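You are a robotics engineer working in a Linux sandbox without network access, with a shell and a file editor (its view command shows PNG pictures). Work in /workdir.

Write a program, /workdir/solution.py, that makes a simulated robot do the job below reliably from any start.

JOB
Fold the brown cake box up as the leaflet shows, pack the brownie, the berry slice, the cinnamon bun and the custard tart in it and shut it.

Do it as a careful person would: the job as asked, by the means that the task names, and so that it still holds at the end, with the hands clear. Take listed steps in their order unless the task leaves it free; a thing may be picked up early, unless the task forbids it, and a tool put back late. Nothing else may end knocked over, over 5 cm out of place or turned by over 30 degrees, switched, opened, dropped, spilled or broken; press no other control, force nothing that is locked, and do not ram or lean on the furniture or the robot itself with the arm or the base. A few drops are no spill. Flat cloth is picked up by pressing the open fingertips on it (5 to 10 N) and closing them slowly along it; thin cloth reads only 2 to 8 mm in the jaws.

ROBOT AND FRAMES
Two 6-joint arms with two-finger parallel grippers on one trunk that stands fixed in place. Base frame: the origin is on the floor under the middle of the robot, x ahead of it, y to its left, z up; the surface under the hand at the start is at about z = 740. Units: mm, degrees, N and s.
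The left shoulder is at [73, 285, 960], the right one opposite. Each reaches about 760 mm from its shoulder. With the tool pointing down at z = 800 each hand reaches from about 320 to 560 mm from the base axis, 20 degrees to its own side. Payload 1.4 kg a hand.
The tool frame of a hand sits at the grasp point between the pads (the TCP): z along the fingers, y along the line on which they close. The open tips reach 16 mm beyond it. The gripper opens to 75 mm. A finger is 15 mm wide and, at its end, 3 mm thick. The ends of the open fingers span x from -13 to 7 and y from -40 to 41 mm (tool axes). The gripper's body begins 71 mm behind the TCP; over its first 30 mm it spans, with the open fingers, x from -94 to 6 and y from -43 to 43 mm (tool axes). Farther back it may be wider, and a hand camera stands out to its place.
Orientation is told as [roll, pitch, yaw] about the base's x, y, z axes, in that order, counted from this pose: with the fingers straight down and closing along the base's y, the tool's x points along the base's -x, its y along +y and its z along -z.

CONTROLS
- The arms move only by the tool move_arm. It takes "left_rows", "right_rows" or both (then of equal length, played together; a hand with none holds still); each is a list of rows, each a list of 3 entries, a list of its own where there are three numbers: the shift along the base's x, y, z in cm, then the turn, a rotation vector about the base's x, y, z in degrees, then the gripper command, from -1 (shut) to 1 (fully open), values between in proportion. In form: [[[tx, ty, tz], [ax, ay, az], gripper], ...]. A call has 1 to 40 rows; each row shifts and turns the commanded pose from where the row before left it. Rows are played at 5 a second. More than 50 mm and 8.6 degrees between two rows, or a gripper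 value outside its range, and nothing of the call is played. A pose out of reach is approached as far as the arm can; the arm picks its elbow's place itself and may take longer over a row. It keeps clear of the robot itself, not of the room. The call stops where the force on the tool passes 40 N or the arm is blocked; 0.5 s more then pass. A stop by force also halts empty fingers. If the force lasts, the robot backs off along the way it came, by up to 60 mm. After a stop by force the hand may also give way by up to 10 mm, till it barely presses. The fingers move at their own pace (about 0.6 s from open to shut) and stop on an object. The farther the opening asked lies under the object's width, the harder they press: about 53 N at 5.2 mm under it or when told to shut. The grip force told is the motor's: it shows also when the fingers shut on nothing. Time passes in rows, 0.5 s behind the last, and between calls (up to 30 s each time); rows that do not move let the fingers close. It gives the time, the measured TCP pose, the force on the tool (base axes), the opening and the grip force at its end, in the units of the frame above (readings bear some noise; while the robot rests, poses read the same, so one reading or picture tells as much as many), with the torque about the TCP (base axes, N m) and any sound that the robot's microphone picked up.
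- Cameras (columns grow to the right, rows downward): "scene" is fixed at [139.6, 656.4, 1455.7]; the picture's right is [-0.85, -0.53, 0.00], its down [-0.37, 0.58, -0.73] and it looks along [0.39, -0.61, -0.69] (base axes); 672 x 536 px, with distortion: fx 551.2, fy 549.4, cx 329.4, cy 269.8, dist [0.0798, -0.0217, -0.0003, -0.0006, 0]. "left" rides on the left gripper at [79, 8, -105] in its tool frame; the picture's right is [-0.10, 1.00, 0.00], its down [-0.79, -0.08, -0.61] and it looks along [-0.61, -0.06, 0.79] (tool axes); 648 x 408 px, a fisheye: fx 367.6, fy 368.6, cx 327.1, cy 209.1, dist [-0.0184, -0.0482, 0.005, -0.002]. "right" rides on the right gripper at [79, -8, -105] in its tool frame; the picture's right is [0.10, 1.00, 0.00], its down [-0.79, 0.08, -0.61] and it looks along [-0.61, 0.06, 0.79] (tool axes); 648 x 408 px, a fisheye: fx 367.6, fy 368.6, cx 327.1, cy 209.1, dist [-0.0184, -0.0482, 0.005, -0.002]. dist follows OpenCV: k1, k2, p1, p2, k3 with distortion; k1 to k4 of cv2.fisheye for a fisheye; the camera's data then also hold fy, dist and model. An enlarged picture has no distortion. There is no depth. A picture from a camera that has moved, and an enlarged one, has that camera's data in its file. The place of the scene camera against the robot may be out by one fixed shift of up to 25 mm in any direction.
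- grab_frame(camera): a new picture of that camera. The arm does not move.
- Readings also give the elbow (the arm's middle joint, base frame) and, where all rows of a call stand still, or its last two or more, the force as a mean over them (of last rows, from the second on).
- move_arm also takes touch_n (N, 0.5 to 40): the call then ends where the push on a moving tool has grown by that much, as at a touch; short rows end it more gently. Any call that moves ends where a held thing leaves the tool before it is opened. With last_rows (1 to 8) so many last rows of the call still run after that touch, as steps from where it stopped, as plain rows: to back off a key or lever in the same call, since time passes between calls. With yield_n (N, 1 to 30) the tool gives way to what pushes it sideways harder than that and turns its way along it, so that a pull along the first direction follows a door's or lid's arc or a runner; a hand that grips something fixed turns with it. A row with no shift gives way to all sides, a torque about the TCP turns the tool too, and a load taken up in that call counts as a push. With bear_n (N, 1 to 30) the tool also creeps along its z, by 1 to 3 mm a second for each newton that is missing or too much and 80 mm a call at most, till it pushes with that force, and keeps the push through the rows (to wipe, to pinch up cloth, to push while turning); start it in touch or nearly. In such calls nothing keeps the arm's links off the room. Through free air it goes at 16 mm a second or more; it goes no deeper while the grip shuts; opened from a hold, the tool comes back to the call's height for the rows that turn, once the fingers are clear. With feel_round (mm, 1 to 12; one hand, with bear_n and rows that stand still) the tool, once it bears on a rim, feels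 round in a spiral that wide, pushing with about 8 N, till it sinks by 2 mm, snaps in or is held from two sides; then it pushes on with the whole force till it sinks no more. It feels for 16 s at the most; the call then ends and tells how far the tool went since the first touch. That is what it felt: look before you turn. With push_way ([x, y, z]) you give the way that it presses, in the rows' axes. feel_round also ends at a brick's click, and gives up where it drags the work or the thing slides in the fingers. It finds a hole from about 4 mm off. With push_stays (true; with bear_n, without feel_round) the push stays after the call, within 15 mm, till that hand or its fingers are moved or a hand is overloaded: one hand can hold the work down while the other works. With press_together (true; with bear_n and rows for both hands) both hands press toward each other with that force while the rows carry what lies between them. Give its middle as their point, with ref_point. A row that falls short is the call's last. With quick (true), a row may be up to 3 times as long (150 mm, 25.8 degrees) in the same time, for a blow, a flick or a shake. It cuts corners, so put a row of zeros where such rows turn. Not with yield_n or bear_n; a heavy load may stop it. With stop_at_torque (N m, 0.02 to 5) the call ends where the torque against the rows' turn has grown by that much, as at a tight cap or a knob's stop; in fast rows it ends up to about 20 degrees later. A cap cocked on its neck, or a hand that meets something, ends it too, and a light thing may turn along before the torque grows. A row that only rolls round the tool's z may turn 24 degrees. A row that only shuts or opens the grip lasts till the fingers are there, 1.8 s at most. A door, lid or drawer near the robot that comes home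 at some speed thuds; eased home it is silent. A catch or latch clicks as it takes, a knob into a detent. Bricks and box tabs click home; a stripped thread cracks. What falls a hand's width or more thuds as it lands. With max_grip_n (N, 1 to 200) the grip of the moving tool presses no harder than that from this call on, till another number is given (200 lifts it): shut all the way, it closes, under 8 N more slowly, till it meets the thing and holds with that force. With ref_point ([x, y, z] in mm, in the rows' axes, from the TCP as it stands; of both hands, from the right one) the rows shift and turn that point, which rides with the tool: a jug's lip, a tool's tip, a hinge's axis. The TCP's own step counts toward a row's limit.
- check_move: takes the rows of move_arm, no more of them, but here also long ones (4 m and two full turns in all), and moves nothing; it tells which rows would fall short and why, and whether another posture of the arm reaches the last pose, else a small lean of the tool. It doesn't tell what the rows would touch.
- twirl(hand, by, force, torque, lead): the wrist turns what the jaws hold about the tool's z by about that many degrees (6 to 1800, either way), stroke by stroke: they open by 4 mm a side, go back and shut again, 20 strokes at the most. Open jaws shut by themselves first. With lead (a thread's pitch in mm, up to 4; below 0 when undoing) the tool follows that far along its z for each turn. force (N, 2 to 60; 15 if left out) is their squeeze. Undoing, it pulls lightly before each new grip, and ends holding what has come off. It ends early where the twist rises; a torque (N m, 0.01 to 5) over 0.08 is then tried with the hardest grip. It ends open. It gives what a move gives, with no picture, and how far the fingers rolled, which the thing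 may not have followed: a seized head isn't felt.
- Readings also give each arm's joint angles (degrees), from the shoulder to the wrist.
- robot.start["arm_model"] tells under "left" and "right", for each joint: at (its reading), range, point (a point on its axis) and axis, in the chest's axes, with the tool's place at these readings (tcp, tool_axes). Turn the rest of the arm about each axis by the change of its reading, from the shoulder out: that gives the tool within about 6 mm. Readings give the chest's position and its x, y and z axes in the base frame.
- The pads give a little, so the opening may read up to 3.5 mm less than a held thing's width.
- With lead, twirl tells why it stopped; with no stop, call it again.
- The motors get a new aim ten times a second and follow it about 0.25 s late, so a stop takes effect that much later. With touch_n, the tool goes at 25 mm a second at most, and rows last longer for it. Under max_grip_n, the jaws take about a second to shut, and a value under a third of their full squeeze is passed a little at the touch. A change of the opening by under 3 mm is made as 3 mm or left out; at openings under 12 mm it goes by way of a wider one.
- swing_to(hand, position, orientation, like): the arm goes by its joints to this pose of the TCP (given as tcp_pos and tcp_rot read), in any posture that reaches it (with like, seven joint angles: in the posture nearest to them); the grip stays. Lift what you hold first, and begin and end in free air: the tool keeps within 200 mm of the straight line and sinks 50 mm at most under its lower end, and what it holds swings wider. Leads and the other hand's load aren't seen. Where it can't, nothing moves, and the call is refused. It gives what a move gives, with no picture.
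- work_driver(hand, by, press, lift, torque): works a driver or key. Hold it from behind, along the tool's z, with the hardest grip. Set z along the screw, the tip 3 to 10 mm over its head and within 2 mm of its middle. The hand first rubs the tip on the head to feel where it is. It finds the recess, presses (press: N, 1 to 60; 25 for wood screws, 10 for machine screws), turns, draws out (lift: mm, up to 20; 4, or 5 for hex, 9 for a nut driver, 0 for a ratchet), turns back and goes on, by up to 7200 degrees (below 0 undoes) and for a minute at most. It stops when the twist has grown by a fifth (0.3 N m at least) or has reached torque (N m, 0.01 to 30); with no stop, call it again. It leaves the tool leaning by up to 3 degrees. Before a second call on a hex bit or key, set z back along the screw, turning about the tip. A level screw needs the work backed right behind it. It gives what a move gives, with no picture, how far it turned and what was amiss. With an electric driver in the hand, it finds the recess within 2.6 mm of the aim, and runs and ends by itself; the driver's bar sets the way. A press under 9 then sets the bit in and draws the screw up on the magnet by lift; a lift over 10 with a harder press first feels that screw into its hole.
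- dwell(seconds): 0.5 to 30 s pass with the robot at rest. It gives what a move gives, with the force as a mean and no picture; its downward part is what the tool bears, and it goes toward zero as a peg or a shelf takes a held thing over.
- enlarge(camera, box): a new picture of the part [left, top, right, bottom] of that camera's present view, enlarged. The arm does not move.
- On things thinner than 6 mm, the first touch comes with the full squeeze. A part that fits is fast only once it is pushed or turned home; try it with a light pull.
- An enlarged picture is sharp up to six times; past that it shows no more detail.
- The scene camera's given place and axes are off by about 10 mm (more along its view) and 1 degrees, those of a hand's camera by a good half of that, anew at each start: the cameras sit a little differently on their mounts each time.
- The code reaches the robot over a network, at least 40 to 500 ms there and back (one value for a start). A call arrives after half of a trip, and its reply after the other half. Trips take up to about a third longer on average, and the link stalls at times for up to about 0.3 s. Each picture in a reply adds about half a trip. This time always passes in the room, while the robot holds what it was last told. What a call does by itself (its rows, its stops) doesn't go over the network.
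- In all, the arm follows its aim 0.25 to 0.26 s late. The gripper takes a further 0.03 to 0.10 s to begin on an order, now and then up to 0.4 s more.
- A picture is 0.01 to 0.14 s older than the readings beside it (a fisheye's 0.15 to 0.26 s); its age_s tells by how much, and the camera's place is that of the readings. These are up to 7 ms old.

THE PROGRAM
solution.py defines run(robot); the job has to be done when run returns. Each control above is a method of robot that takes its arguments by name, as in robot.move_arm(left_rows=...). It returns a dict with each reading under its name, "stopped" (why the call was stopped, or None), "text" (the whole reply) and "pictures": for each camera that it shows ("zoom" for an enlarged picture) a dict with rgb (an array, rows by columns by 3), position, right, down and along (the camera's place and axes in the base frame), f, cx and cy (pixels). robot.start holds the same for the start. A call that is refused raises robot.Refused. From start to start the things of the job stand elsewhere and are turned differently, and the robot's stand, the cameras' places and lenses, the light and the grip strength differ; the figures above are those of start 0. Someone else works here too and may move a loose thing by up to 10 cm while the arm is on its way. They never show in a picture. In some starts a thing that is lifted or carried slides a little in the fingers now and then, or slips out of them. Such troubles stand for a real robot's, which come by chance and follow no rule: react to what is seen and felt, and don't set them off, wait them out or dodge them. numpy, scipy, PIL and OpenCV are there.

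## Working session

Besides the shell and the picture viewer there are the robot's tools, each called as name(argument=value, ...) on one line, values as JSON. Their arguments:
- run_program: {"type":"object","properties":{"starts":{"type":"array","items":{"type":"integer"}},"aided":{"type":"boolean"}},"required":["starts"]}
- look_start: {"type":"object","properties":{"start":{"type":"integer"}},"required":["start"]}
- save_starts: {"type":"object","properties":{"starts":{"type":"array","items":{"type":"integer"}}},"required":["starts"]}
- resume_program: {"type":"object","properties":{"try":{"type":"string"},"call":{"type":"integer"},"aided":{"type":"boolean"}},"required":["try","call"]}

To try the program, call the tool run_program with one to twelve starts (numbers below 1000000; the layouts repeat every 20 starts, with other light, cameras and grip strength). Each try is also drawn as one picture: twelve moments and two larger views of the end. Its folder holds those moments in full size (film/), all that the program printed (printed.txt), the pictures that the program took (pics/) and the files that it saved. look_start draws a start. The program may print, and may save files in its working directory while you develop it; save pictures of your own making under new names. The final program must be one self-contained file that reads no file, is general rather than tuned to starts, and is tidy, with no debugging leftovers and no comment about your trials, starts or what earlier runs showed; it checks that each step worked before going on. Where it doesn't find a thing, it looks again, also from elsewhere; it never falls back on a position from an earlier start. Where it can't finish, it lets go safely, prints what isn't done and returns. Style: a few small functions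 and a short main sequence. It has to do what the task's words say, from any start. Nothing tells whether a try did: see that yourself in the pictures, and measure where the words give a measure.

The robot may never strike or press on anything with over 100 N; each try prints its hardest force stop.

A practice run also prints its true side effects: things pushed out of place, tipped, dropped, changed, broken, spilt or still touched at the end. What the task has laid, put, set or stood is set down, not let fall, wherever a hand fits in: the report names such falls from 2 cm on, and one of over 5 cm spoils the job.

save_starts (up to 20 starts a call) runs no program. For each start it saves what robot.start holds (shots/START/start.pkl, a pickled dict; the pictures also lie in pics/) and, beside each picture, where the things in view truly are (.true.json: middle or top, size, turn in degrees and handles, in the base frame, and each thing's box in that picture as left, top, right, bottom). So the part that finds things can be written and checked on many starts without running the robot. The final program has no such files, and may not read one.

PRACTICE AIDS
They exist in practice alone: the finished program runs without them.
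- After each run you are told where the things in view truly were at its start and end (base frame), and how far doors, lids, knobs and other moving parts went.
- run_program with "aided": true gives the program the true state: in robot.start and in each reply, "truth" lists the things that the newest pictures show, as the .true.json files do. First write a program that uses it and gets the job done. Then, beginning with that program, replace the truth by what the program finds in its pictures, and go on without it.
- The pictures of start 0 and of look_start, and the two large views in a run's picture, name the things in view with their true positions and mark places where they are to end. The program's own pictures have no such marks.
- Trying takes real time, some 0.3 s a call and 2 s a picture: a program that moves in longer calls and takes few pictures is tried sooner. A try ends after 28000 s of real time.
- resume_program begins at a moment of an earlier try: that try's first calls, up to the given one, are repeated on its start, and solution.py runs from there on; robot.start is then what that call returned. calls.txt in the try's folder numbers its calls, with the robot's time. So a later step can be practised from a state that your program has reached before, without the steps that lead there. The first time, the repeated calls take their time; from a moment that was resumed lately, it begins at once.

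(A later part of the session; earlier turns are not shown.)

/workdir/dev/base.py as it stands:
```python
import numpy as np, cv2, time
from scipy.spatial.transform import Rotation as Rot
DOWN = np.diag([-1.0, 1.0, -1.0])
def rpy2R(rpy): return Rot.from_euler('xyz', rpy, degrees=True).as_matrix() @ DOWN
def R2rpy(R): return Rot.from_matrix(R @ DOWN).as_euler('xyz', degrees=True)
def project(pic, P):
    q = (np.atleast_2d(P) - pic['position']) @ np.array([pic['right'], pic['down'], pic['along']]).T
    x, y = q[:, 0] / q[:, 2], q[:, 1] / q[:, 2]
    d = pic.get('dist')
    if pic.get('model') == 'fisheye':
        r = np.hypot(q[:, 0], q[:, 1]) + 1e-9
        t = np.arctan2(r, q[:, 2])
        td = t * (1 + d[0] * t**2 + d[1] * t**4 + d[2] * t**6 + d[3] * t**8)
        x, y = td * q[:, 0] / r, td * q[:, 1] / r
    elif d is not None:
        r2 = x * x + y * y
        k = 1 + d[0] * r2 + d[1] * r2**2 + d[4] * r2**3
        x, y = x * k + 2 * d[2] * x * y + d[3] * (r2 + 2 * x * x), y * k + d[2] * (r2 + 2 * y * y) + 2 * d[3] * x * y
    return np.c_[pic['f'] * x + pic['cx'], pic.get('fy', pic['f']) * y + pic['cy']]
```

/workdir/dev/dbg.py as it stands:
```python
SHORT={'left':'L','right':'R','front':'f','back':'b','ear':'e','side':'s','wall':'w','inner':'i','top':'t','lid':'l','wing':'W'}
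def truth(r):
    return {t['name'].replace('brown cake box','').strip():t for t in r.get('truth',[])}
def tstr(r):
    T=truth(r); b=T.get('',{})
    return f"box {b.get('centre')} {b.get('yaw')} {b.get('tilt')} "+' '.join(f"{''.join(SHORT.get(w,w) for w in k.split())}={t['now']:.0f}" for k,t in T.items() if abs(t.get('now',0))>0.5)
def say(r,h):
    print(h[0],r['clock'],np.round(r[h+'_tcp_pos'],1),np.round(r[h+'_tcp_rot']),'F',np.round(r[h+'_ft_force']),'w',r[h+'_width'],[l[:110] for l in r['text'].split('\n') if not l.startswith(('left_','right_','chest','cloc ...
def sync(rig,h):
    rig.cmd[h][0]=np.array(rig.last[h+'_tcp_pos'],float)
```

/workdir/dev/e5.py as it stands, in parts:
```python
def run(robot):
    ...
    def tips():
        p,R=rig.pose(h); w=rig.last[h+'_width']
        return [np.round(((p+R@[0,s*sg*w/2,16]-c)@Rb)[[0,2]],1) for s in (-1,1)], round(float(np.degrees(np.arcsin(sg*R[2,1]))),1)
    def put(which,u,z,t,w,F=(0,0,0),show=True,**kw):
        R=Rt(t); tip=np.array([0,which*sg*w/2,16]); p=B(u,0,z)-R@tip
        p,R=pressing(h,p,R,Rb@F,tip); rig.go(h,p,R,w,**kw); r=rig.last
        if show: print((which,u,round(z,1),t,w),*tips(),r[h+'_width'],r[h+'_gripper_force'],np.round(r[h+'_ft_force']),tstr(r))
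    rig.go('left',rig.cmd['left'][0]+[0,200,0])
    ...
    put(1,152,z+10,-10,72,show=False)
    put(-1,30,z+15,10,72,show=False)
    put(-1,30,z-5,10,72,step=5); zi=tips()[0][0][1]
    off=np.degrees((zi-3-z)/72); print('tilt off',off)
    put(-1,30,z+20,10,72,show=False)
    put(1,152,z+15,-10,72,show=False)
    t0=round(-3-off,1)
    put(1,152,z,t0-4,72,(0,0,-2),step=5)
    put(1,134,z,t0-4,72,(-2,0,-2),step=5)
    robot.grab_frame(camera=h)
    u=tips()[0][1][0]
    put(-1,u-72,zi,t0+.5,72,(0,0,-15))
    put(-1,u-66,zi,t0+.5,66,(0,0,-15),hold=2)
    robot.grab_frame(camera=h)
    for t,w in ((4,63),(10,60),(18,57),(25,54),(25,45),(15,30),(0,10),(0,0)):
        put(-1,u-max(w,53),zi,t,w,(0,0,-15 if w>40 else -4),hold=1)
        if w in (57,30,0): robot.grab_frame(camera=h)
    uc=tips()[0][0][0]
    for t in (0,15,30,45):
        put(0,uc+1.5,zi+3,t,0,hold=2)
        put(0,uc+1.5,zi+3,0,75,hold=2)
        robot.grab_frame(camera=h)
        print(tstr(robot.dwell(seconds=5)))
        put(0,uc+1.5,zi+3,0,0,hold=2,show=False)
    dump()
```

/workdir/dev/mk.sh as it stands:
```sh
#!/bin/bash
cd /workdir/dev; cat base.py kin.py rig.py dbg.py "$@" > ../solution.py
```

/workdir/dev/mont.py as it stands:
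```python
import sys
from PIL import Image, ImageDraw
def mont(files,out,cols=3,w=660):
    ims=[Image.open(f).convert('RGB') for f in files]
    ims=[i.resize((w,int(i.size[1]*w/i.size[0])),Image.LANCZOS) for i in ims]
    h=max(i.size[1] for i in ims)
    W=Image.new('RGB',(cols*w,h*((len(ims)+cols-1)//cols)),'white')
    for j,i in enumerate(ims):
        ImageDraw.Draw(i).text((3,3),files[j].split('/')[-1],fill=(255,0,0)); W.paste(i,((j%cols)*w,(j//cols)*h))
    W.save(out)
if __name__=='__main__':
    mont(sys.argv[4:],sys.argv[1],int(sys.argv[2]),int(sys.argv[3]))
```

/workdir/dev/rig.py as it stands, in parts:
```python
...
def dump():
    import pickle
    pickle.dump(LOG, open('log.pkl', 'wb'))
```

run_program(starts=[3,23], aided=true)

```text
start 3: the program ran to its end; ended at 71 s after 47 calls; force stops 0; side effects: none; picture: runs/013_start3/film.png
truly, at the start (base frame, mm): brown cake box middle [283.0, -35.0, 741.0], turned -13.0 degrees; brownie middle [447.0, -247.0, 759.0], turned -48.0 degrees; brown cake box inside top [284.0, -34.0, 743.0], turned -13.0 degrees; berry slice middle [503.0, -316.0, 759.0], turned -54.0 degrees; cinnamon bun middle [374.0, -307.0, 761.0], turned -31.0 degrees; custard tart middle [430.0, -374.0, 759.0], turned -51.0 degrees; brown cake box left side middle [174.0, -11.0, 741.0], turned to 0.0 degrees (shut 90.0, open 0.0); brown cake box front wall middle [258.0, -150.0, 741.0], turned to -0.0 degrees (shut 90.0, open 0.0); brown cake box right side middle [393.0, -60.0, 741.0], turned to 0.0 degrees (shut 90.0, open 0.0); brown cake box back wall middle [309.0, 79.0, 741.0], turned to -0.0 degrees (shut 90.0, open 0.0); brown cake box wall top middle [251.0, -178.0, 741.0], turned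 to -0.0 degrees (shut 90.0, open 0.0); brown cake box inner wall middle [245.0, -206.0, 741.0], turned to 0.0 degrees (shut 90.0, open 0.0); brown cake box left front ear middle [148.0, -125.0, 741.0], turned to -0.0 degrees (shut 90.0, open 0.0); brown cake box right front ear middle [367.0, -174.0, 741.0], turned to -0.0 degrees (shut 90.0, open 0.0); brown cake box left back ear middle [200.0, 103.0, 741.0], turned to 0.0 degrees (shut 90.0, open 0.0); serving slate middle [439.0, -311.0, 744.0], turned -51.0 degrees
truly, at the end (base frame, mm): brown cake box middle [267.0, -31.0, 741.0], turned -14.0 degrees; brownie middle [447.0, -247.0, 759.0], turned -48.0 degrees; brown cake box inside top [267.0, -30.0, 743.0], turned -14.0 degrees; berry slice middle [503.0, -316.0, 759.0], turned -54.0 degrees; cinnamon bun middle [374.0, -307.0, 761.0], turned -31.0 degrees; custard tart middle [430.0, -374.0, 759.0], turned -51.0 degrees; brown cake box right side middle [376.0, -58.0, 742.0], turned to 0.0 degrees (shut 90.0, open 0.0); brown cake box right back ear middle [403.0, 55.0, 742.0], turned to 0.0 degrees (shut 90.0, open 0.0); brown cake box right front ear middle [347.0, -172.0, 742.0], turned to 0.0 degrees (shut 90.0, open 0.0); brown cake box back wall middle [295.0, 82.0, 741.0], turned to 0.0 degrees (shut 90.0, open 0.0); brown cake box front wall middle [239.0, -145.0, 742.0], turned to 0.0 degrees (shut 90.0, open 0.0); brown cake box wall top middle [232.0, -173.0, 742.0], turned to -0.0 degrees (shut 90.0, open 0.0); brown cake box inner wall middle [225.0, -201.0, 742.0], turned to -0.0 degrees (shut 90.0, open 0.0); brown cake box lid middle [321.0, 191.0, 741.0], turned to -0.0 degrees (shut 90.0, open 0.0); brown cake box left lid wing middle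 [223.0, 219.0, 742.0], turned to 0.0 degrees (shut 90.0, open 0.0); brown cake box left side middle [158.0, -5.0, 742.0], turned to 0.0 degrees (shut 90.0, open 0.0)
truly, parts that move: brown cake box left side turns from 90 (shut) to 0 (open) degrees: 0 at the start, 0 to 0 on the way, 0 at the end; brown cake box front wall turns from 90 (shut) to 0 (open) degrees: -0 at the start, -0 to -0 on the way, 0 at the end; brown cake box right side turns from 90 (shut) to 0 (open) degrees: 0 at the start, 0 to 0 on the way, 0 at the end; brown cake box back wall turns from 90 (shut) to 0 (open) degrees: -0 at the start, -0 to -0 on the way, 0 at the end; brown cake box wall top turns from 90 (shut) to 0 (open) degrees: -0 at the start, -0 to -0 on the way, -0 at the end; brown cake box inner wall turns from 90 (shut) to 0 (open) degrees: 0 at the start, 0 to 0 on the way, -0 at the end; brown cake box left front ear turns from 90 (shut) to 0 (open) degrees: -0 at the start, -0 to -0 on the way, -0 at the end; brown cake box right front ear turns from 90 (shut) to 0 (open) degrees: -0 at the start, -0 to -0 on the way, 0 at the end
999999), np.float64(2.0), 10, 60) [array([75.2,  1.6]), array([134.4,  10.1])] 8.1 59.8 0.0 [-1.  2. 16.] box [284.0, -35.0, 741.0] -13.0 0 
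(-1, np.float64(85.19999999999999), np.float64(2.0), 18, 57) [array([75.9,  0.7]), array([130.3,  15.9])] 15.6 56.5 0.0 [-3.  3. 19.] box [285.0, -36.0, 741.0] -13.0 0 
(-1, np.float64(88.19999999999999), np.float64(2.0), 25, 54) [array([76.7, -0.1]), array([126. ,  20.1])] 22.2 53.3 0.1 [-5.  4. 19.] box [285.0, -36.0, 741.0] -13.0 0 
(-1, np.float64(89.19999999999999), np.float64(2.0), 25, 45) [array([79.6, -0.3]), array([121.1,  17. ])] 22.7 45.0 0.1 [-4.  4. 19.] box [287.0, -37.0, 741.0] -12.0 0 
(-1, np.float64(89.19999999999999), np.float64(2.0), 15, 30) [array([86.2,  1.7]), array([115.1,   9.2])] 14.5 29.9 0.2 [-3. -1.  2.] box [291.0, -38.0, 741.0] -12.0 0 
(-1, np.float64(89.19999999999999), np.float64(2.0), 0, 10) [array([92.4,  2.5]), array([102.5,   2.7])] 0.8 10.1 0.1 [-2. -1.  2.] box [292.0, -39.0, 741.0] -12.0 0 
(-1, np.float64(89.19999999999999), np.float64(2.0), 0, 0) [array([94.8,  2.1]), array([94.8,  2.1])] 1.3 0.0 43.0 [2. 2. 7.] box [293.0, -39.0, 741.0] -12.0 0 
(0, np.float64(96.3), np.float64(5.0), 0, 0) [array([98.1,  5.3]), array([98.1,  5.3])] 0.5 0.0 43.3 [-0. -0.  0.] box [293.0, -39.0, 742.0] -12.0 0 
(0, np.float64(96.3), np.float64(5.0), 0, 75) [array([59.8,  4.7]), array([134.3,   5.1])] 0.3 74.5 0.0 [-0.  0.  1.] box [292.0, -39.0, 741.0] -12.0 0 
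box [292.0, -39.0, 741.0] -12.0 0 
(0, np.float64(96.3), np.float64(5.0), 15, 0) [array([95.2,  4.1]), array([95.2,  4.1])] 14.4 0.0 43.3 [ 1.  1. -1.] box [293.0, -39.0, 742.0] -12.0 0 
(0, np.float64(96.3), np.float64(5.0), 0, 75) [array([60. ,  5.4]), array([134.9,   5.8])] 0.3 74.9 0.0 [-1. -1.  0.] box [290.0, -39.0, 741.0] -12.0 0 
box [290.0, -39.0, 741.0] -12.0 0 
(0, np.float64(96.3), np.float64(5.0), 30, 0) [array([95.7,  4.9]), array([95.7,  4.9])] 29.6 0.0 43.1 [ 1.  1. -1.] box [290.0, -39.0, 741.0] -12.0 0 
(0, np.float64(96.3), np.float64(5.0), 0, 75) [array([59.8,  6.1]), array([134.7,   6.7])] 0.5 74.9 0.0 [-1. -1.  1.] box [278.0, -35.0, 742.0] -13.0 0 
box [278.0, -35.0, 742.0] -13.0 0 
(0, np.float64(96.3), np.float64(5.0), 45, 0) [array([96.2,  4.4]), array([96.2,  4.4])] 44.6 0.0 41.3 [0. 1. 0.] box [278.0, -35.0, 742.0] -13.0 0 
(0, np.float64(96.3), np.float64(5.0), 0, 75) [array([60. ,  5.7]), array([134.5,   6.3])] 0.4 74.5 0.1 [-2. -2.  0.] box [267.0, -31.0, 741.0] -14.0 0 
box [267.0, -31.0, 741.0] -14.0 0

start 23: the program ran to its end; ended at 78 s after 47 calls; force stops 0; side effects: none; picture: runs/013_start23/film.png
truly, at the start (base frame, mm): brown cake box middle [284.0, -35.0, 741.0], turned -13.0 degrees; brownie middle [447.0, -247.0, 759.0], turned -48.0 degrees; brown cake box inside top [284.0, -33.0, 743.0], turned -13.0 degrees; berry slice middle [503.0, -316.0, 759.0], turned -54.0 degrees; cinnamon bun middle [374.0, -307.0, 761.0], turned -31.0 degrees; custard tart middle [431.0, -374.0, 759.0], turned -51.0 degrees; brown cake box left side middle [174.0, -11.0, 741.0], turned to 0.0 degrees (shut 90.0, open 0.0); brown cake box front wall middle [258.0, -150.0, 741.0], turned to -0.0 degrees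 (shut 90.0, open 0.0); brown cake box right side middle [393.0, -60.0, 741.0], turned to 0.0 degrees (shut 90.0, open 0.0); brown cake box back wall middle [309.0, 79.0, 741.0], turned to -0.0 degrees (shut 90.0, open 0.0); brown cake box wall top middle [252.0, -178.0, 741.0], turned to -0.0 degrees (shut 90.0, open 0.0); brown cake box left front ear middle [149.0, -125.0, 741.0], turned to -0.0 degrees (shut 90.0, open 0.0); brown cake box right front ear middle [367.0, -174.0, 741.0], turned to -0.0 degrees (shut 90.0, open 0.0); brown cake box left back ear middle [200.0, 103.0, 741.0], turned to 0.0 degrees (shut 90.0, open 0.0); brown cake box inner wall middle [245.0, -205.0, 741.0], turned to 0.0 degrees (shut 90.0, open 0.0); brown cake box right back ear middle [418.0, 54.0, 741.0], turned to 0.0 degrees (shut 90.0, open 0.0)
truly, at the end (base frame, mm): brown cake box middle [265.0, -31.0, 742.0], turned -14.0 degrees; brownie middle [447.0, -247.0, 759.0], turned -48.0 degrees; brown cake box inside top [265.0, -29.0, 743.0], turned -14.0 degrees; berry slice middle [503.0, -316.0, 759.0], turned -54.0 degrees; cinnamon bun middle [374.0, -307.0, 761.0], turned -31.0 degrees; custard tart middle [431.0, -374.0, 759.0], turned -51.0 degrees; brown cake box right side middle [374.0, -58.0, 742.0], turned to 0.0 degrees (shut 90.0, open 0.0); brown cake box right back ear middle [402.0, 55.0, 742.0], turned to 0.0 degrees (shut 90.0, open 0.0); brown cake box right front ear middle [345.0, -172.0, 742.0], turned to 0.0 degrees (shut 90.0, open 0.0); brown cake box back wall middle [293.0, 83.0, 742.0], turned to -0.0 degrees (shut 90.0, open 0.0); brown cake box front wall middle [236.0, -145.0, 742.0], turned to 0.0 degrees (shut 90.0, open 0.0); brown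 cake box wall top middle [230.0, -173.0, 742.0], turned to 0.0 degrees (shut 90.0, open 0.0); brown cake box inner wall middle [223.0, -200.0, 742.0], turned to 0.0 degrees (shut 90.0, open 0.0); brown cake box lid middle [320.0, 192.0, 741.0], turned to 0.0 degrees (shut 90.0, open 0.0); brown cake box left lid wing middle [222.0, 219.0, 742.0], turned to 0.0 degrees (shut 90.0, open 0.0); brown cake box left side middle [156.0, -4.0, 742.0], turned to 0.0 degrees (shut 90.0, open 0.0)
truly, parts that move: brown cake box left side turns from 90 (shut) to 0 (open) degrees: 0 at the start, 0 to 0 on the way, 0 at the end; brown cake box front wall turns from 90 (shut) to 0 (open) degrees: -0 at the start, -0 to -0 on the way, 0 at the end; brown cake box right side turns from 90 (shut) to 0 (open) degrees: 0 at the start, 0 to 1.4 on the way, 0 at the end; brown cake box back wall turns from 90 (shut) to 0 (open) degrees: -0 at the start, -0 to -0 on the way, -0 at the end; brown cake box wall top turns from 90 (shut) to 0 (open) degrees: -0 at the start, -0 to -0 on the way, 0 at the end; brown cake box left front ear turns from 90 (shut) to 0 (open) degrees: -0 at the start, -0 to -0 on the way, -0 at the end; brown cake box right front ear turns from 90 (shut) to 0 (open) degrees: -0 at the start, -0 to -0 on the way, 0 at the end; brown cake box left back ear turns from 90 (shut) to 0 (open) degrees: 0 at the start, 0 to 0 on the way, 0 at the end
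y([130.9,   9.7])] 7.8 59.6 0.1 [-0.  2. 17.] box [284.0, -35.0, 741.0] -13.0 0 Rs=1
(-1, np.float64(82.30000000000001), np.float64(2.2), 18, 57) [array([72.3,  0.8]), array([126.9,  15.7])] 15.2 56.6 0.1 [-2.  3. 18.] box [285.0, -36.0, 741.0] -13.0 0 Rs=1
(-1, np.float64(85.30000000000001), np.float64(2.2), 25, 54) [array([73.4, -0.1]), array([122.8,  19.8])] 22.0 53.3 0.0 [-4.  4. 19.] box [286.0, -36.0, 741.0] -13.0 0 Rs=1
(-1, np.float64(86.30000000000001), np.float64(2.2), 25, 45) [array([76.5, -0.4]), array([117.9,  16.9])] 22.8 44.9 0.1 [-4.  4. 19.] box [288.0, -37.0, 741.0] -12.0 0 Rs=1
(-1, np.float64(86.30000000000001), np.float64(2.2), 15, 30) [array([82.8,  1.8]), array([111.8,   9.2])] 14.4 30.0 0.2 [-2. -2.  4.] box [293.0, -39.0, 741.0] -12.0 0 Rs=1
(-1, np.float64(86.30000000000001), np.float64(2.2), 0, 10) [array([89.7,  2.6]), array([99.6,  2.8])] 0.9 9.9 0.1 [-0. -1.  3.] box [294.0, -40.0, 741.0] -12.0 0 Rs=1
(-1, np.float64(86.30000000000001), np.float64(2.2), 0, 0) [array([91.1,  2.1]), array([91.1,  2.1])] 0.9 0.0 43.5 [2. 1. 5.] box [295.0, -40.0, 741.0] -12.0 0 Rs=1
(0, np.float64(92.6), np.float64(5.2), 0, 0) [array([93.3,  5.4]), array([93.3,  5.4])] 0.2 0.0 43.2 [-2. -2.  1.] box [295.0, -40.0, 742.0] -12.0 0 Rs=1
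(0, np.float64(92.6), np.float64(5.2), 0, 75) [array([55.4,  4.6]), array([130.4,   5.2])] 0.4 75.0 0.1 [0. 0. 1.] box [294.0, -40.0, 741.0] -12.0 0 Rs=1
box [294.0, -40.0, 741.0] -12.0 0 Rs=1
(0, np.float64(92.6), np.float64(5.2), 15, 0) [array([91.1,  3.7]), array([91.1,  3.7])] 14.4 0.0 40.5 [ 1.  1. -1.] box [294.0, -40.0, 742.0] -12.0 0 Rs=1
(0, np.float64(92.6), np.float64(5.2), 0, 75) [array([55.4,  5.5]), array([130.4,   6.1])] 0.5 75.0 0.0 [-1. -1.  1.] box [288.0, -38.0, 742.0] -12.0 0 Rs=1
box [288.0, -38.0, 742.0] -12.0 0 Rs=1
(0, np.float64(92.6), np.float64(5.2), 30, 0) [array([91.2,  4.1]), array([91.2,  4.1])] 29.4 0.0 39.2 [ 1.  1. -1.] box [288.0, -38.0, 742.0] -12.0 0 Rs=1
(0, np.float64(92.6), np.float64(5.2), 0, 75) [array([56.3,  6.2]), array([131.3,   6.6])] 0.3 75.0 0.1 [-2. -1.  0.] box [277.0, -34.0, 741.0] -13.0 0 Rs=1
box [277.0, -34.0, 741.0] -13.0 0 Rs=1
(0, np.float64(92.6), np.float64(5.2), 45, 0) [array([92.8,  5.1]), array([92.8,  5.1])] 44.6 0.0 42.8 [1. 0. 1.] box [277.0, -34.0, 742.0] -13.0 0 Rs=1
(0, np.float64(92.6), np.float64(5.2), 0, 75) [array([57.,  6.]), array([132. ,   6.8])] 0.6 75.0 0.0 [-0.  0.  0.] box [265.0, -31.0, 742.0] -14.0 0 
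box [265.0, -31.0, 742.0] -14.0 0
```

```bash
cd /workdir; head -14 runs/013_start3/printed.txt | sed 's/np.float64//g;s/array//g'; head -14 runs/013_start23/printed.txt| sed 's/np.float64//g;s/array//g'; ls runs/013_start3/pics; python3 dev/mont.py tmp/a.png 2 648 runs/013_start3/pics/00[234]_right.png runs/013_start23/pics/00[234]_right.png
```

```text
(1, 152, 15, -10, 72) [([82.1, 28.2]), ([153.2,  16.4])] -9.4 72.0 0.0 [-0. -0.  1.] box [283.0, -35.0, 741.0] -13.0 0 
(1, 152, -8, -10, 72) [([81.9, 10.3]), ([152.5,  -1.4])] -9.4 71.6 0.0 [-1.  0.  9.] box [283.0, -35.0, 741.0] -13.0 0 
(-1, 30, (-6.4), 10, 72) [([30.2,  2. ]), ([100.7,  14.5])] 10.1 71.6 0.1 [-2.  1. 17.] box [283.0, -35.0, 741.0] -13.0 0 
tilt off 0.3183098861837906
(1, 152, (-1.4), (-7.3), 72) [([80.6,  8.5]), ([152. ,  -0.8])] -7.4 72.0 0.1 [2. 2. 6.] box [283.0, -35.0, 742.0] -13.0 0 
(1, 134, (-1.4), (-7.3), 72) [([70.1,  5.3]), ([142.2,  -1.4])] -5.3 72.4 1.3 [5. 1. 4.] box [283.0, -35.0, 741.0] -13.0 0 
(-1, (70.19999999999999), (2.0), (-2.8), 72) [([72.2,  2.2]), ([144.1,  -1. ])] -2.6 72.0 0.0 [-0.  0. 18.] box [283.0, -35.0, 741.0] -13.0 0 
(-1, (76.19999999999999), (2.0), (-2.8), 66) [([74.3,  2.4]), ([140.1,  -1.4])] -3.3 65.9 0.4 [-2. -0. 15.] box [284.0, -35.0, 741.0] -13.0 0 
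(-1, (79.19999999999999), (2.0), 4, 63) [([74.8,  2.2]), ([137.3,   5.2])] 2.7 62.6 0.0 [ 1.  2. 15.] box [284.0, -35.0, 741.0] -13.0 0 
(-1, (82.19999999999999), (2.0), 10, 60) [([75.2,  1.6]), ([134.4,  10.1])] 8.1 59.8 0.0 [-1.  2. 16.] box [284.0, -35.0, 741.0] -13.0 0 
(-1, (85.19999999999999), (2.0), 18, 57) [([75.9,  0.7]), ([130.3,  15.9])] 15.6 56.5 0.0 [-3.  3. 19.] box [285.0, -36.0, 741.0] -13.0 0 
(-1, (88.19999999999999), (2.0), 25, 54) [([76.7, -0.1]), ([126. ,  20.1])] 22.2 53.3 0.1 [-5.  4. 19.] box [285.0, -36.0, 741.0] -13.0 0 
(-1, (89.19999999999999), (2.0), 25, 45) [([79.6, -0.3]), ([121.1,  17. ])] 22.7 45.0 0.1 [-4.  4. 19.] box [287.0, -37.0, 741.0] -12.0 0 
(-1, (89.19999999999999), (2.0), 15, 30) [([86.2,  1.7]), ([115.1,   9.2])] 14.5 29.9 0.2 [-3. -1.  2.] box [291.0, -38.0, 741.0] -12.0 0 
(1, 152, 15, -10, 72) [([81.5, 29.6]), ([152.4,  17.3])] -9.8 72.0 0.1 [ 1. -0.  0.] box [284.0, -35.0, 741.0] -13.0 0 
(1, 152, -8, -10, 72) [([82.7, 10.7]), ([153.5,  -1.4])] -9.7 71.8 0.0 [ 0.  2. 10.] box [284.0, -35.0, 741.0] -13.0 0 
(-1, 30, (-6.4), 10, 72) [([30.1,  2.2]), ([100.8,  14.7])] 10.0 71.8 0.0 [-1.  2. 17.] box [284.0, -35.0, 741.0] -13.0 0 
tilt off 0.4774648292756861
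(1, 152, (-1.4), (-7.5), 72) [([80.4,  8.9]), ([151.8,  -0.6])] -7.6 72.0 0.0 [1. 2. 4.] box [284.0, -35.0, 742.0] -13.0 0 
(1, 134, (-1.4), (-7.5), 72) [([67.6,  6.5]), ([139.3,  -1.3])] -6.2 72.1 0.7 [ 0. -2.  2.] box [284.0, -35.0, 742.0] -13.0 0 
(-1, (67.30000000000001), (2.2), (-3.0), 72) [([68.2,  2.7]), ([140.2,  -0.8])] -2.8 72.0 0.2 [ 3.  2. 18.] box [284.0, -35.0, 741.0] -13.0 0 
(-1, (73.30000000000001), (2.2), (-3.0), 66) [([71. ,  2.5]), ([136.8,  -1.3])] -3.3 65.9 0.2 [-1. -0. 15.] box [284.0, -35.0, 741.0] -13.0 0 
(-1, (76.30000000000001), (2.2), 4, 63) [([71.2,  2.3]), ([134. ,   5.1])] 2.5 62.9 0.0 [ 0.  2. 17.] box [284.0, -35.0, 741.0] -13.0 0 Rs=1
(-1, (79.30000000000001), (2.2), 10, 60) [([71.8,  1.6]), ([130.9,   9.7])] 7.8 59.6 0.1 [-0.  2. 17.] box [284.0, -35.0, 741.0] -13.0 0 Rs=1
(-1, (82.30000000000001), (2.2), 18, 57) [([72.3,  0.8]), ([126.9,  15.7])] 15.2 56.6 0.1 [-2.  3. 18.] box [285.0, -36.0, 741.0] -13.0 0 Rs=1
(-1, (85.30000000000001), (2.2), 25, 54) [([73.4, -0.1]), ([122.8,  19.8])] 22.0 53.3 0.0 [-4.  4. 19.] box [286.0, -36.0, 741.0] -13.0 0 Rs=1
(-1, (86.30000000000001), (2.2), 25, 45) [([76.5, -0.4]), ([117.9,  16.9])] 22.8 44.9 0.1 [-4.  4. 19.] box [288.0, -37.0, 741.0] -12.0 0 Rs=1
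(-1, (86.30000000000001), (2.2), 15, 30) [([82.8,  1.8]), ([111.8,   9.2])] 14.4 30.0 0.2 [-2. -2.  4.] box [293.0, -39.0, 741.0] -12.0 0 Rs=1
000_left.json
000_left.png
000_right.json
000_right.png
000_scene.json
000_scene.png
003_right.json
003_right.png
016_right.json
016_right.png
019_right.json
019_right.png
024_right.json
024_right.png
028_right.json
028_right.png
032_right.json
032_right.png
035_right.json
035_right.png
041_right.json
041_right.png
048_right.json
048_right.png
055_right.json
055_right.png
```

```bash
cd /workdir; python3 dev/mont.py tmp/a.png 2 648 runs/013_start3/pics/01[69]_right.png runs/013_start3/pics/024_right.png runs/013_start23/pics/01[69]_right.png runs/013_start23/pics/024_right.png
```

```text
(no output)
```

View /workdir/tmp/a.png

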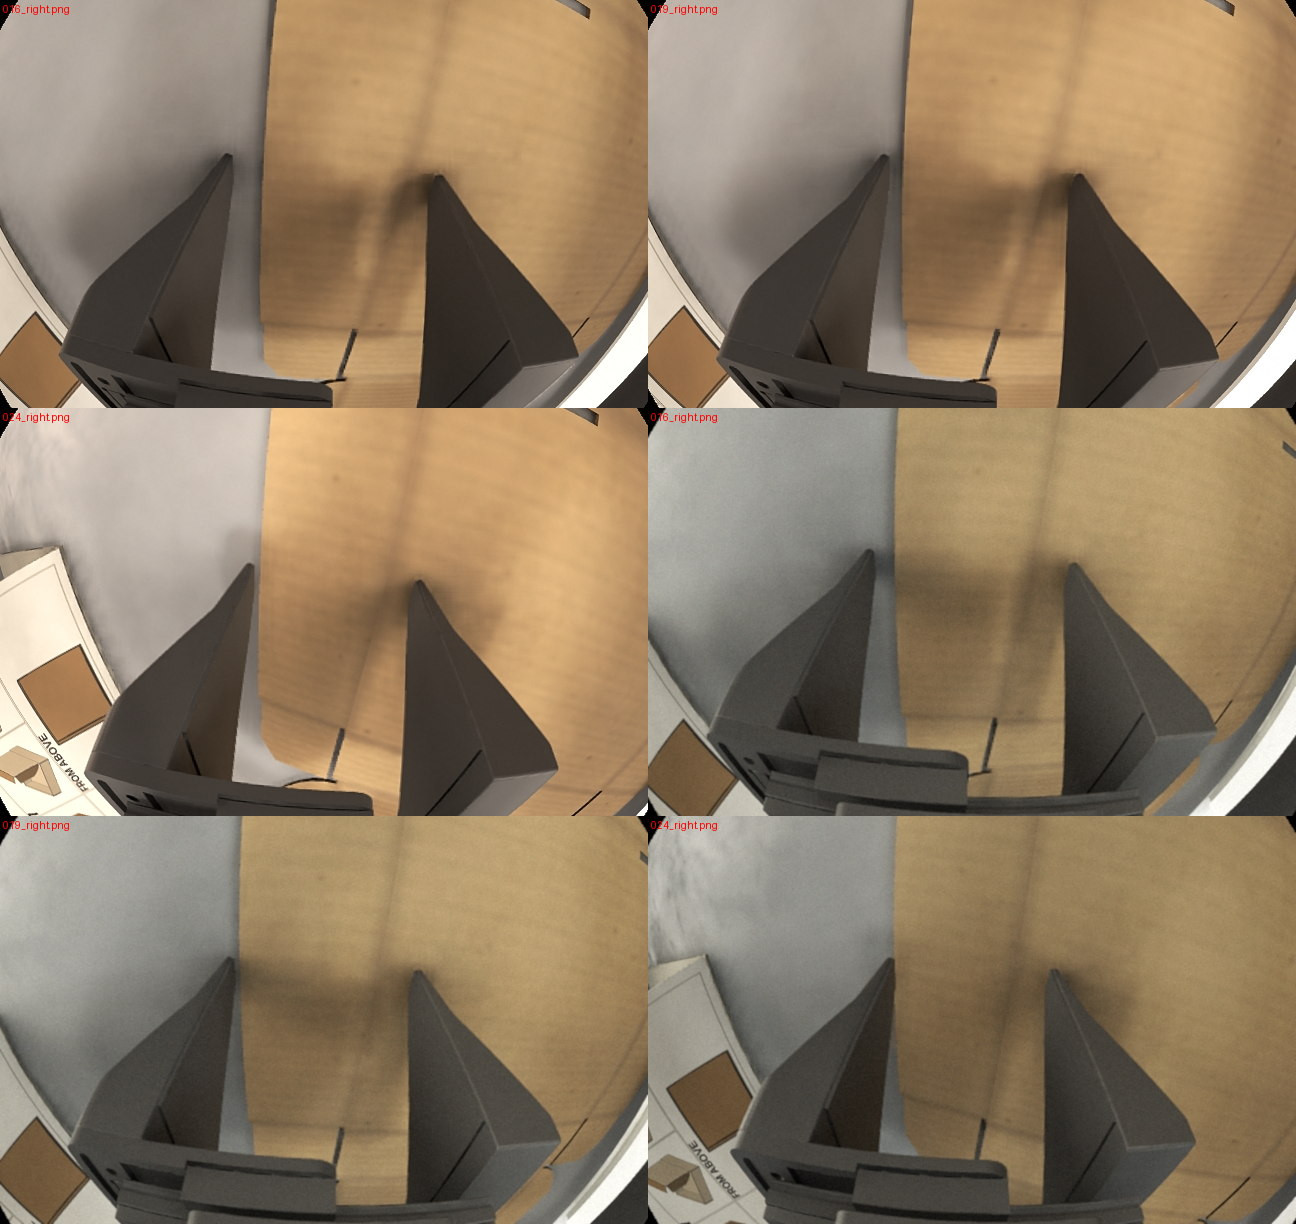

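```bash
cd /workdir; python3 - <<'E'
s=open('dev/e5.py').read()
s=s.replace("put(1,134,z,t0-4,72,(-2,0,-2),step=5)","put(1,118,z+.5,t0-4,72,(-2,0,0),step=5)")
s=s.replace("if show: print((which,u,round(z,1),t,w),*tips(),","if show: print('%d u%.0f z%.1f t%.1f w%.0f |'%(which,u,z,t,w),*tips()[0],tips()[1],")
open('dev/e5.py','w').write(s)
E
dev/mk.sh e5.py
```

```text
(no output)
```

run_program(starts=[23], aided=true)

```text
start 23: the program ran to its end; ended at 79 s after 47 calls; force stops 0; side effects: none; picture: runs/014_start23/film.png
truly, at the start (base frame, mm): brown cake box middle [284.0, -35.0, 741.0], turned -13.0 degrees; brownie middle [447.0, -247.0, 759.0], turned -48.0 degrees; brown cake box inside top [284.0, -33.0, 743.0], turned -13.0 degrees; berry slice middle [503.0, -316.0, 759.0], turned -54.0 degrees; cinnamon bun middle [374.0, -307.0, 761.0], turned -31.0 degrees; custard tart middle [431.0, -374.0, 759.0], turned -51.0 degrees; brown cake box left side middle [174.0, -11.0, 741.0], turned to 0.0 degrees (shut 90.0, open 0.0); brown cake box front wall middle [258.0, -150.0, 741.0], turned to -0.0 degrees (shut 90.0, open 0.0); brown cake box right side middle [393.0, -60.0, 741.0], turned to 0.0 degrees (shut 90.0, open 0.0); brown cake box back wall middle [309.0, 79.0, 741.0], turned to -0.0 degrees (shut 90.0, open 0.0); brown cake box wall top middle [252.0, -178.0, 741.0], turned to -0.0 degrees (shut 90.0, open 0.0); brown cake box left front ear middle [149.0, -125.0, 741.0], turned to -0.0 degrees (shut 90.0, open 0.0); brown cake box right front ear middle [367.0, -174.0, 741.0], turned to -0.0 degrees (shut 90.0, open 0.0); brown cake box left back ear middle [200.0, 103.0, 741.0], turned to 0.0 degrees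 (shut 90.0, open 0.0); brown cake box inner wall middle [245.0, -205.0, 741.0], turned to 0.0 degrees (shut 90.0, open 0.0); brown cake box right back ear middle [418.0, 54.0, 741.0], turned to 0.0 degrees (shut 90.0, open 0.0)
truly, at the end (base frame, mm): brown cake box middle [249.0, -24.0, 742.0], turned -16.0 degrees; brownie middle [447.0, -247.0, 759.0], turned -48.0 degrees; brown cake box inside top [250.0, -23.0, 743.0], turned -16.0 degrees; berry slice middle [503.0, -316.0, 759.0], turned -54.0 degrees; cinnamon bun middle [374.0, -307.0, 761.0], turned -31.0 degrees; custard tart middle [431.0, -374.0, 759.0], turned -51.0 degrees; brown cake box right side middle [357.0, -55.0, 742.0], turned to 0.0 degrees (shut 90.0, open 0.0); brown cake box right back ear middle [389.0, 57.0, 742.0], turned to 0.1 degrees (shut 90.0, open 0.0); brown cake box right front ear middle [325.0, -168.0, 742.0], turned to 0.0 degrees (shut 90.0, open 0.0); brown cake box back wall middle [281.0, 89.0, 741.0], turned to -0.0 degrees (shut 90.0, open 0.0); brown cake box front wall middle [217.0, -137.0, 742.0], turned to 0.0 degrees (shut 90.0, open 0.0); brown cake box wall top middle [209.0, -165.0, 742.0], turned to -0.0 degrees (shut 90.0, open 0.0); brown cake box inner wall middle [201.0, -192.0, 742.0], turned to -0.0 degrees (shut 90.0, open 0.0); brown cake box lid middle [312.0, 196.0, 741.0], turned to 0.0 degrees (shut 90.0, open 0.0); brown cake box left side middle [141.0, 7.0, 742.0], turned to 0.0 degrees (shut 90.0, open 0.0); brown cake box left lid wing middle [215.0, 227.0, 742.0], turned to 0.0 degrees (shut 90.0, open 0.0)
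truly, parts that move: brown cake box left side turns from 90 (shut) to 0 (open) degrees: 0 at the start, 0 to 0 on the way, 0 at the end; brown cake box front wall turns from 90 (shut) to 0 (open) degrees: -0 at the start, -0 to -0 on the way, 0 at the end; brown cake box right side turns from 90 (shut) to 0 (open) degrees: 0 at the start, 0 to 0.1 on the way, 0 at the end; brown cake box back wall turns from 90 (shut) to 0 (open) degrees: -0 at the start, -0 to -0 on the way, -0 at the end; brown cake box wall top turns from 90 (shut) to 0 (open) degrees: -0 at the start, -0 to -0 on the way, -0 at the end; brown cake box left front ear turns from 90 (shut) to 0 (open) degrees: -0 at the start, -0 to -0 on the way, 0 at the end; brown cake box right front ear turns from 90 (shut) to 0 (open) degrees: -0 at the start, -0 to -0 on the way, 0 at the end; brown cake box left back ear turns from 90 (shut) to 0 (open) degrees: 0 at the start, 0 to 0 on the way, 0 at the end
 -13.0 0 
-1 u30 z-6.5 t10.0 w72 | [30.4  1.9] [100.9  14.6] 10.2 71.7 0.1 [-1. -0. 17.] box [284.0, -35.0, 741.0] -13.0 0 
tilt off 0.3183098861837906
1 u152 z-1.5 t-7.3 w72 | [79.6  8.8] [151.   -0.5] -7.4 72.0 0.0 [1. 2. 4.] box [284.0, -35.0, 742.0] -13.0 0 
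1 u118 z-1.0 t-7.3 w72 | [49.3  7.8] [121.   -0.5] -6.6 72.2 0.8 [4. 1. 3.] box [274.0, -32.0, 742.0] -14.0 0 
-1 u49 z1.9 t-2.8 w72 | [51.   2.8] [122.9  -0.2] -2.4 72.0 0.2 [ 3.  2. 18.] box [274.0, -32.0, 741.0] -14.0 0 
-1 u55 z1.9 t-2.8 w66 | [54.3  2.8] [120.3  -0.3] -2.7 66.1 1.5 [-3. -1. 14.] box [275.0, -32.0, 741.0] -13.0 0 
-1 u58 z1.9 t4.0 w63 | [55.   2.5] [118.    5.8] 3.0 63.0 0.0 [ 1.  2. 18.] box [275.0, -32.0, 741.0] -13.0 0 
-1 u61 z1.9 t10.0 w60 | [55.8  1.7] [115.   10.6] 8.5 59.9 0.1 [-0.  1. 15.] box [275.0, -32.0, 741.0] -13.0 0 
-1 u64 z1.9 t18.0 w57 | [56.6  1.1] [111.   16.7] 16.0 56.6 0.1 [-1.  2. 17.] box [276.0, -33.0, 741.0] -13.0 0 
-1 u67 z1.9 t25.0 w54 | [57.4  0.1] [106.6  20.5] 22.5 53.3 0.0 [-4.  3. 19.] box [277.0, -33.0, 741.0] -13.0 0 
-1 u68 z1.9 t25.0 w45 | [60.2 -0.3] [101.5  17.3] 23.1 44.9 0.1 [-3.  3. 17.] box [278.0, -33.0, 741.0] -13.0 0 
-1 u68 z1.9 t15.0 w30 | [65.1  2. ] [94.2  9.5] 14.5 30.0 0.1 [-1. -1.  5.] box [282.0, -35.0, 741.0] -13.0 0 
-1 u68 z1.9 t0.0 w10 | [71.7  2.5] [81.5  2.7] 1.1 9.8 0.1 [-0. -1.  5.] box [283.0, -35.0, 741.0] -13.0 0 
-1 u68 z1.9 t0.0 w0 | [73.2  2.2] [73.2  2.2] 1.3 0.0 43.5 [3. 2. 7.] box [284.0, -36.0, 741.0] -13.0 0 
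0 u75 z4.9 t0.0 w0 | [75.7  5.1] [75.7  5.1] 0.4 0.0 43.2 [-1. -1.  1.] box [284.0, -36.0, 742.0] -13.0 0 
0 u75 z4.9 t0.0 w75 | [38.4  5.3] [113.4   5.9] 0.4 75.0 0.2 [-1. -1.  0.] box [282.0, -35.0, 742.0] -13.0 0 
box [282.0, -35.0, 742.0] -13.0 0 
0 u75 z4.9 t15.0 w0 | [73.2  3.7] [73.2  3.7] 14.6 0.0 42.6 [ 0.  1. -1.] box [282.0, -35.0, 742.0] -13.0 0 
0 u75 z4.9 t0.0 w75 | [38.7  6.2] [113.5   6.8] 0.5 74.8 0.0 [-2. -1.  0.] box [276.0, -33.0, 742.0] -13.0 0 
box [276.0, -33.0, 742.0] -13.0 0 
0 u75 z4.9 t30.0 w0 | [73.6  4. ] [73.6  4. ] 29.6 0.0 40.4 [ 1.  1. -1.] box [276.0, -33.0, 742.0] -13.0 0 
0 u75 z4.9 t0.0 w75 | [38.7  5.8] [113.5   6.6] 0.6 74.8 0.1 [-1. -1.  0.] box [263.0, -29.0, 742.0] -14.0 0 
box [263.0, -29.0, 742.0] -14.0 0 
0 u75 z4.9 t45.0 w0 | [74.2  5.9] [74.2  5.9] 44.4 0.0 38.8 [-0. -1.  1.] box [263.0, -29.0, 742.0] -14.0 0 
0 u75 z4.9 t0.0 w75 | [38.9  5.9] [113.7   6.7] 0.6 74.8 0.0 [-1. -1.  1.] box [249.0, -24.0, 742.0] -16.0 0 
box [249.0, -24.0, 742.0] -16.0 0
```

```bash
cd /workdir; python3 dev/mont.py tmp/a.png 2 648 runs/014_start23/pics/01[69]_right.png 
```

```text
(no output)
```

View /workdir/tmp/a.png

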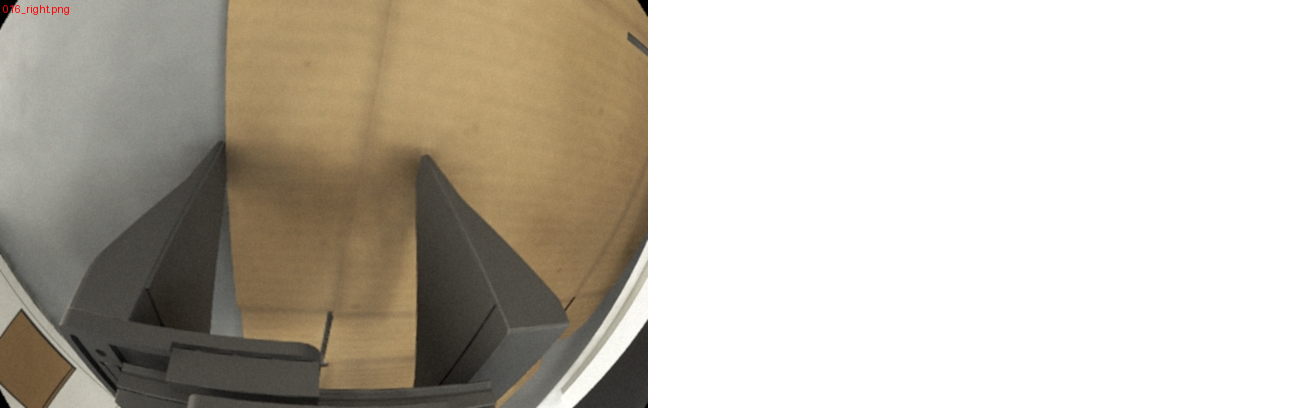

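```bash
cd /workdir; python3 - <<'E'
s=open('dev/e5.py').read()
i=s.index("    u=tips()[0][1][0]")
s=s[:i]+'''    u=tips()[0][1][0]
    put(0,u-36-2,z+1.5,t0-1,72,(0,0,-20))
    robot.grab_frame(camera=h)
    for w in (69,66,63,60,57):
        put(0,u-w/2-2,z+1.5,t0-1,w,(0,0,-20),hold=2)
        if rig.last[h+'_gripper_force']>4: break
    robot.grab_frame(camera=h)
    w0=w; ui=u-w-2
    for t in (-2,0,2,4,8,14,20):
        put(-1,ui,zi,t,w0,(0,0,-20),hold=1)
    robot.grab_frame(camera=h)
    dump()
'''
open('dev/e5.py','w').write(s)
E
dev/mk.sh e5.py
```

```text
(no output)
```

run_program(starts=[23], aided=true)

```text
start 23: the program ran to its end; ended at 30 s after 25 calls; force stops 0; side effects: cake box is still touched; picture: runs/015_start23/film.png
truly, at the start (base frame, mm): brown cake box middle [284.0, -35.0, 741.0], turned -13.0 degrees; brownie middle [447.0, -247.0, 759.0], turned -48.0 degrees; brown cake box inside top [284.0, -33.0, 743.0], turned -13.0 degrees; berry slice middle [503.0, -316.0, 759.0], turned -54.0 degrees; cinnamon bun middle [374.0, -307.0, 761.0], turned -31.0 degrees; custard tart middle [431.0, -374.0, 759.0], turned -51.0 degrees; brown cake box left side middle [174.0, -11.0, 741.0], turned to 0.0 degrees (shut 90.0, open 0.0); brown cake box front wall middle [258.0, -150.0, 741.0], turned to -0.0 degrees (shut 90.0, open 0.0); brown cake box right side middle [393.0, -60.0, 741.0], turned to 0.0 degrees (shut 90.0, open 0.0); brown cake box back wall middle [309.0, 79.0, 741.0], turned to -0.0 degrees (shut 90.0, open 0.0); brown cake box wall top middle [252.0, -178.0, 741.0], turned to -0.0 degrees (shut 90.0, open 0.0); brown cake box left front ear middle [149.0, -125.0, 741.0], turned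 to -0.0 degrees (shut 90.0, open 0.0); brown cake box right front ear middle [367.0, -174.0, 741.0], turned to -0.0 degrees (shut 90.0, open 0.0); brown cake box left back ear middle [200.0, 103.0, 741.0], turned to 0.0 degrees (shut 90.0, open 0.0); brown cake box inner wall middle [245.0, -205.0, 741.0], turned to 0.0 degrees (shut 90.0, open 0.0); brown cake box right back ear middle [418.0, 54.0, 741.0], turned to 0.0 degrees (shut 90.0, open 0.0)
truly, at the end (base frame, mm): brown cake box middle [274.0, -32.0, 741.0], turned -14.0 degrees; brownie middle [447.0, -247.0, 759.0], turned -48.0 degrees; brown cake box inside top [274.0, -30.0, 743.0], turned -14.0 degrees; berry slice middle [503.0, -316.0, 759.0], turned -54.0 degrees; cinnamon bun middle [374.0, -307.0, 761.0], turned -31.0 degrees; custard tart middle [431.0, -374.0, 759.0], turned -51.0 degrees; brown cake box right side middle [383.0, -58.0, 741.0], turned to 0.0 degrees (shut 90.0, open 0.0); brown cake box right back ear middle [410.0, 55.0, 742.0], turned to 0.0 degrees (shut 90.0, open 0.0); brown cake box right front ear middle [355.0, -172.0, 742.0], turned to 0.0 degrees (shut 90.0, open 0.0); brown cake box back wall middle [301.0, 82.0, 742.0], turned to 0.0 degrees (shut 90.0, open 0.0); brown cake box front wall middle [246.0, -146.0, 742.0], turned to 0.0 degrees (shut 90.0, open 0.0); brown cake box wall top middle [239.0, -174.0, 742.0], turned to 0.0 degrees (shut 90.0, open 0.0); brown cake box inner wall middle [232.0, -201.0, 742.0], turned to -0.0 degrees (shut 90.0, open 0.0); brown cake box left side middle [165.0, -5.0, 742.0], turned to 0.0 degrees (shut 90.0, open 0.0); brown cake box lid middle [328.0, 191.0, 742.0], turned to -0.0 degrees (shut 90.0, open 0.0); brown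 cake box left lid wing middle [230.0, 218.0, 742.0], turned to 0.0 degrees (shut 90.0, open 0.0)
truly, parts that move: brown cake box left side turns from 90 (shut) to 0 (open) degrees: 0 at the start, 0 to 0 on the way, 0 at the end; brown cake box front wall turns from 90 (shut) to 0 (open) degrees: -0 at the start, -0 to -0 on the way, 0 at the end; brown cake box right side turns from 90 (shut) to 0 (open) degrees: 0 at the start, 0 to 9.1 on the way, 0 at the end; brown cake box back wall turns from 90 (shut) to 0 (open) degrees: -0 at the start, -0 to -0 on the way, 0 at the end; brown cake box wall top turns from 90 (shut) to 0 (open) degrees: -0 at the start, -0 to -0 on the way, 0 at the end; brown cake box left front ear turns from 90 (shut) to 0 (open) degrees: -0 at the start, -0 to -0 on the way, -0 at the end; brown cake box right front ear turns from 90 (shut) to 0 (open) degrees: -0 at the start, -0 to -0 on the way, 0 at the end; brown cake box left back ear turns from 90 (shut) to 0 (open) degrees: 0 at the start, 0 to 0 on the way, 0 at the end
1 u152 z15.0 t-10.0 w72 | [81.6 28.7] [152.6  16.7] -9.6 72.0 0.1 [-2. -2.  0.] box [284.0, -35.0, 741.0] -13.0 0 
1 u152 z-8.0 t-10.0 w72 | [82.2 10.3] [153.   -1.5] -9.5 71.8 0.1 [ 1.  1. 10.] box [284.0, -35.0, 741.0] -13.0 0 
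-1 u30 z-6.5 t10.0 w72 | [29.6  2. ] [100.4  14.1] 9.7 71.8 0.0 [-2.  1. 19.] box [284.0, -35.0, 741.0] -13.0 0 
tilt off 0.3978873577297383
1 u152 z-1.5 t-7.4 w72 | [80.   8.8] [151.4  -0.6] -7.5 72.0 0.1 [2. 3. 6.] box [284.0, -35.0, 742.0] -13.0 0 
1 u118 z-1.0 t-7.4 w72 | [48.7  7.8] [120.3  -0.6] -6.7 72.1 1.1 [2. 1. 1.] box [274.0, -32.0, 742.0] -14.0 0 
0 u82 z0.0 t-4.4 w72 | [48.9  2.8] [120.5  -2.5] -4.2 71.8 0.1 [ 5.  1. 21.] box [274.0, -32.0, 741.0] -14.0 0 
0 u84 z0.0 t-4.4 w69 | [49.   2.5] [120.1  -2.8] -4.3 71.3 13.7 [ 2. -0. 20.] box [274.0, -32.0, 741.0] -14.0 0 
-1 u49 z2.0 t-2.0 w69 | [50.1  2.5] [1.212e+02 1.000e-01] -1.9 71.1 13.0 [ 3.  2. 23.] box [274.0, -32.0, 741.0] -14.0 0 Rs=3
-1 u49 z2.0 t0.0 w69 | [49.9  2.1] [120.9   2.1] -0.0 71.0 12.9 [ 3.  1. 22.] box [274.0, -32.0, 741.0] -14.0 0 Rs=6
-1 u49 z2.0 t2.0 w69 | [49.8  2.1] [120.5   4.8] 2.2 70.8 11.9 [ 3.  1. 22.] box [274.0, -32.0, 741.0] -14.0 0 Rs=9
-1 u49 z2.0 t4.0 w69 | [50.1  1.8] [118.4   6.7] 4.1 68.5 0.1 [ 2.  2. 22.] box [274.0, -32.0, 741.0] -14.0 0 
-1 u49 z2.0 t8.0 w69 | [50.1  1.6] [117.9  11.1] 7.9 68.5 0.1 [ 0.  1. 18.] box [274.0, -32.0, 741.0] -14.0 0 
-1 u49 z2.0 t14.0 w69 | [50.4  0.9] [116.6  17.7] 14.2 68.3 0.1 [-0.  2. 20.] box [274.0, -32.0, 741.0] -14.0 0 
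-1 u49 z2.0 t20.0 w69 | [50.6  0.3] [114.5  23.7] 20.1 68.0 0.1 [-0.  3. 18.] box [274.0, -32.0, 741.0] -14.0 0
```

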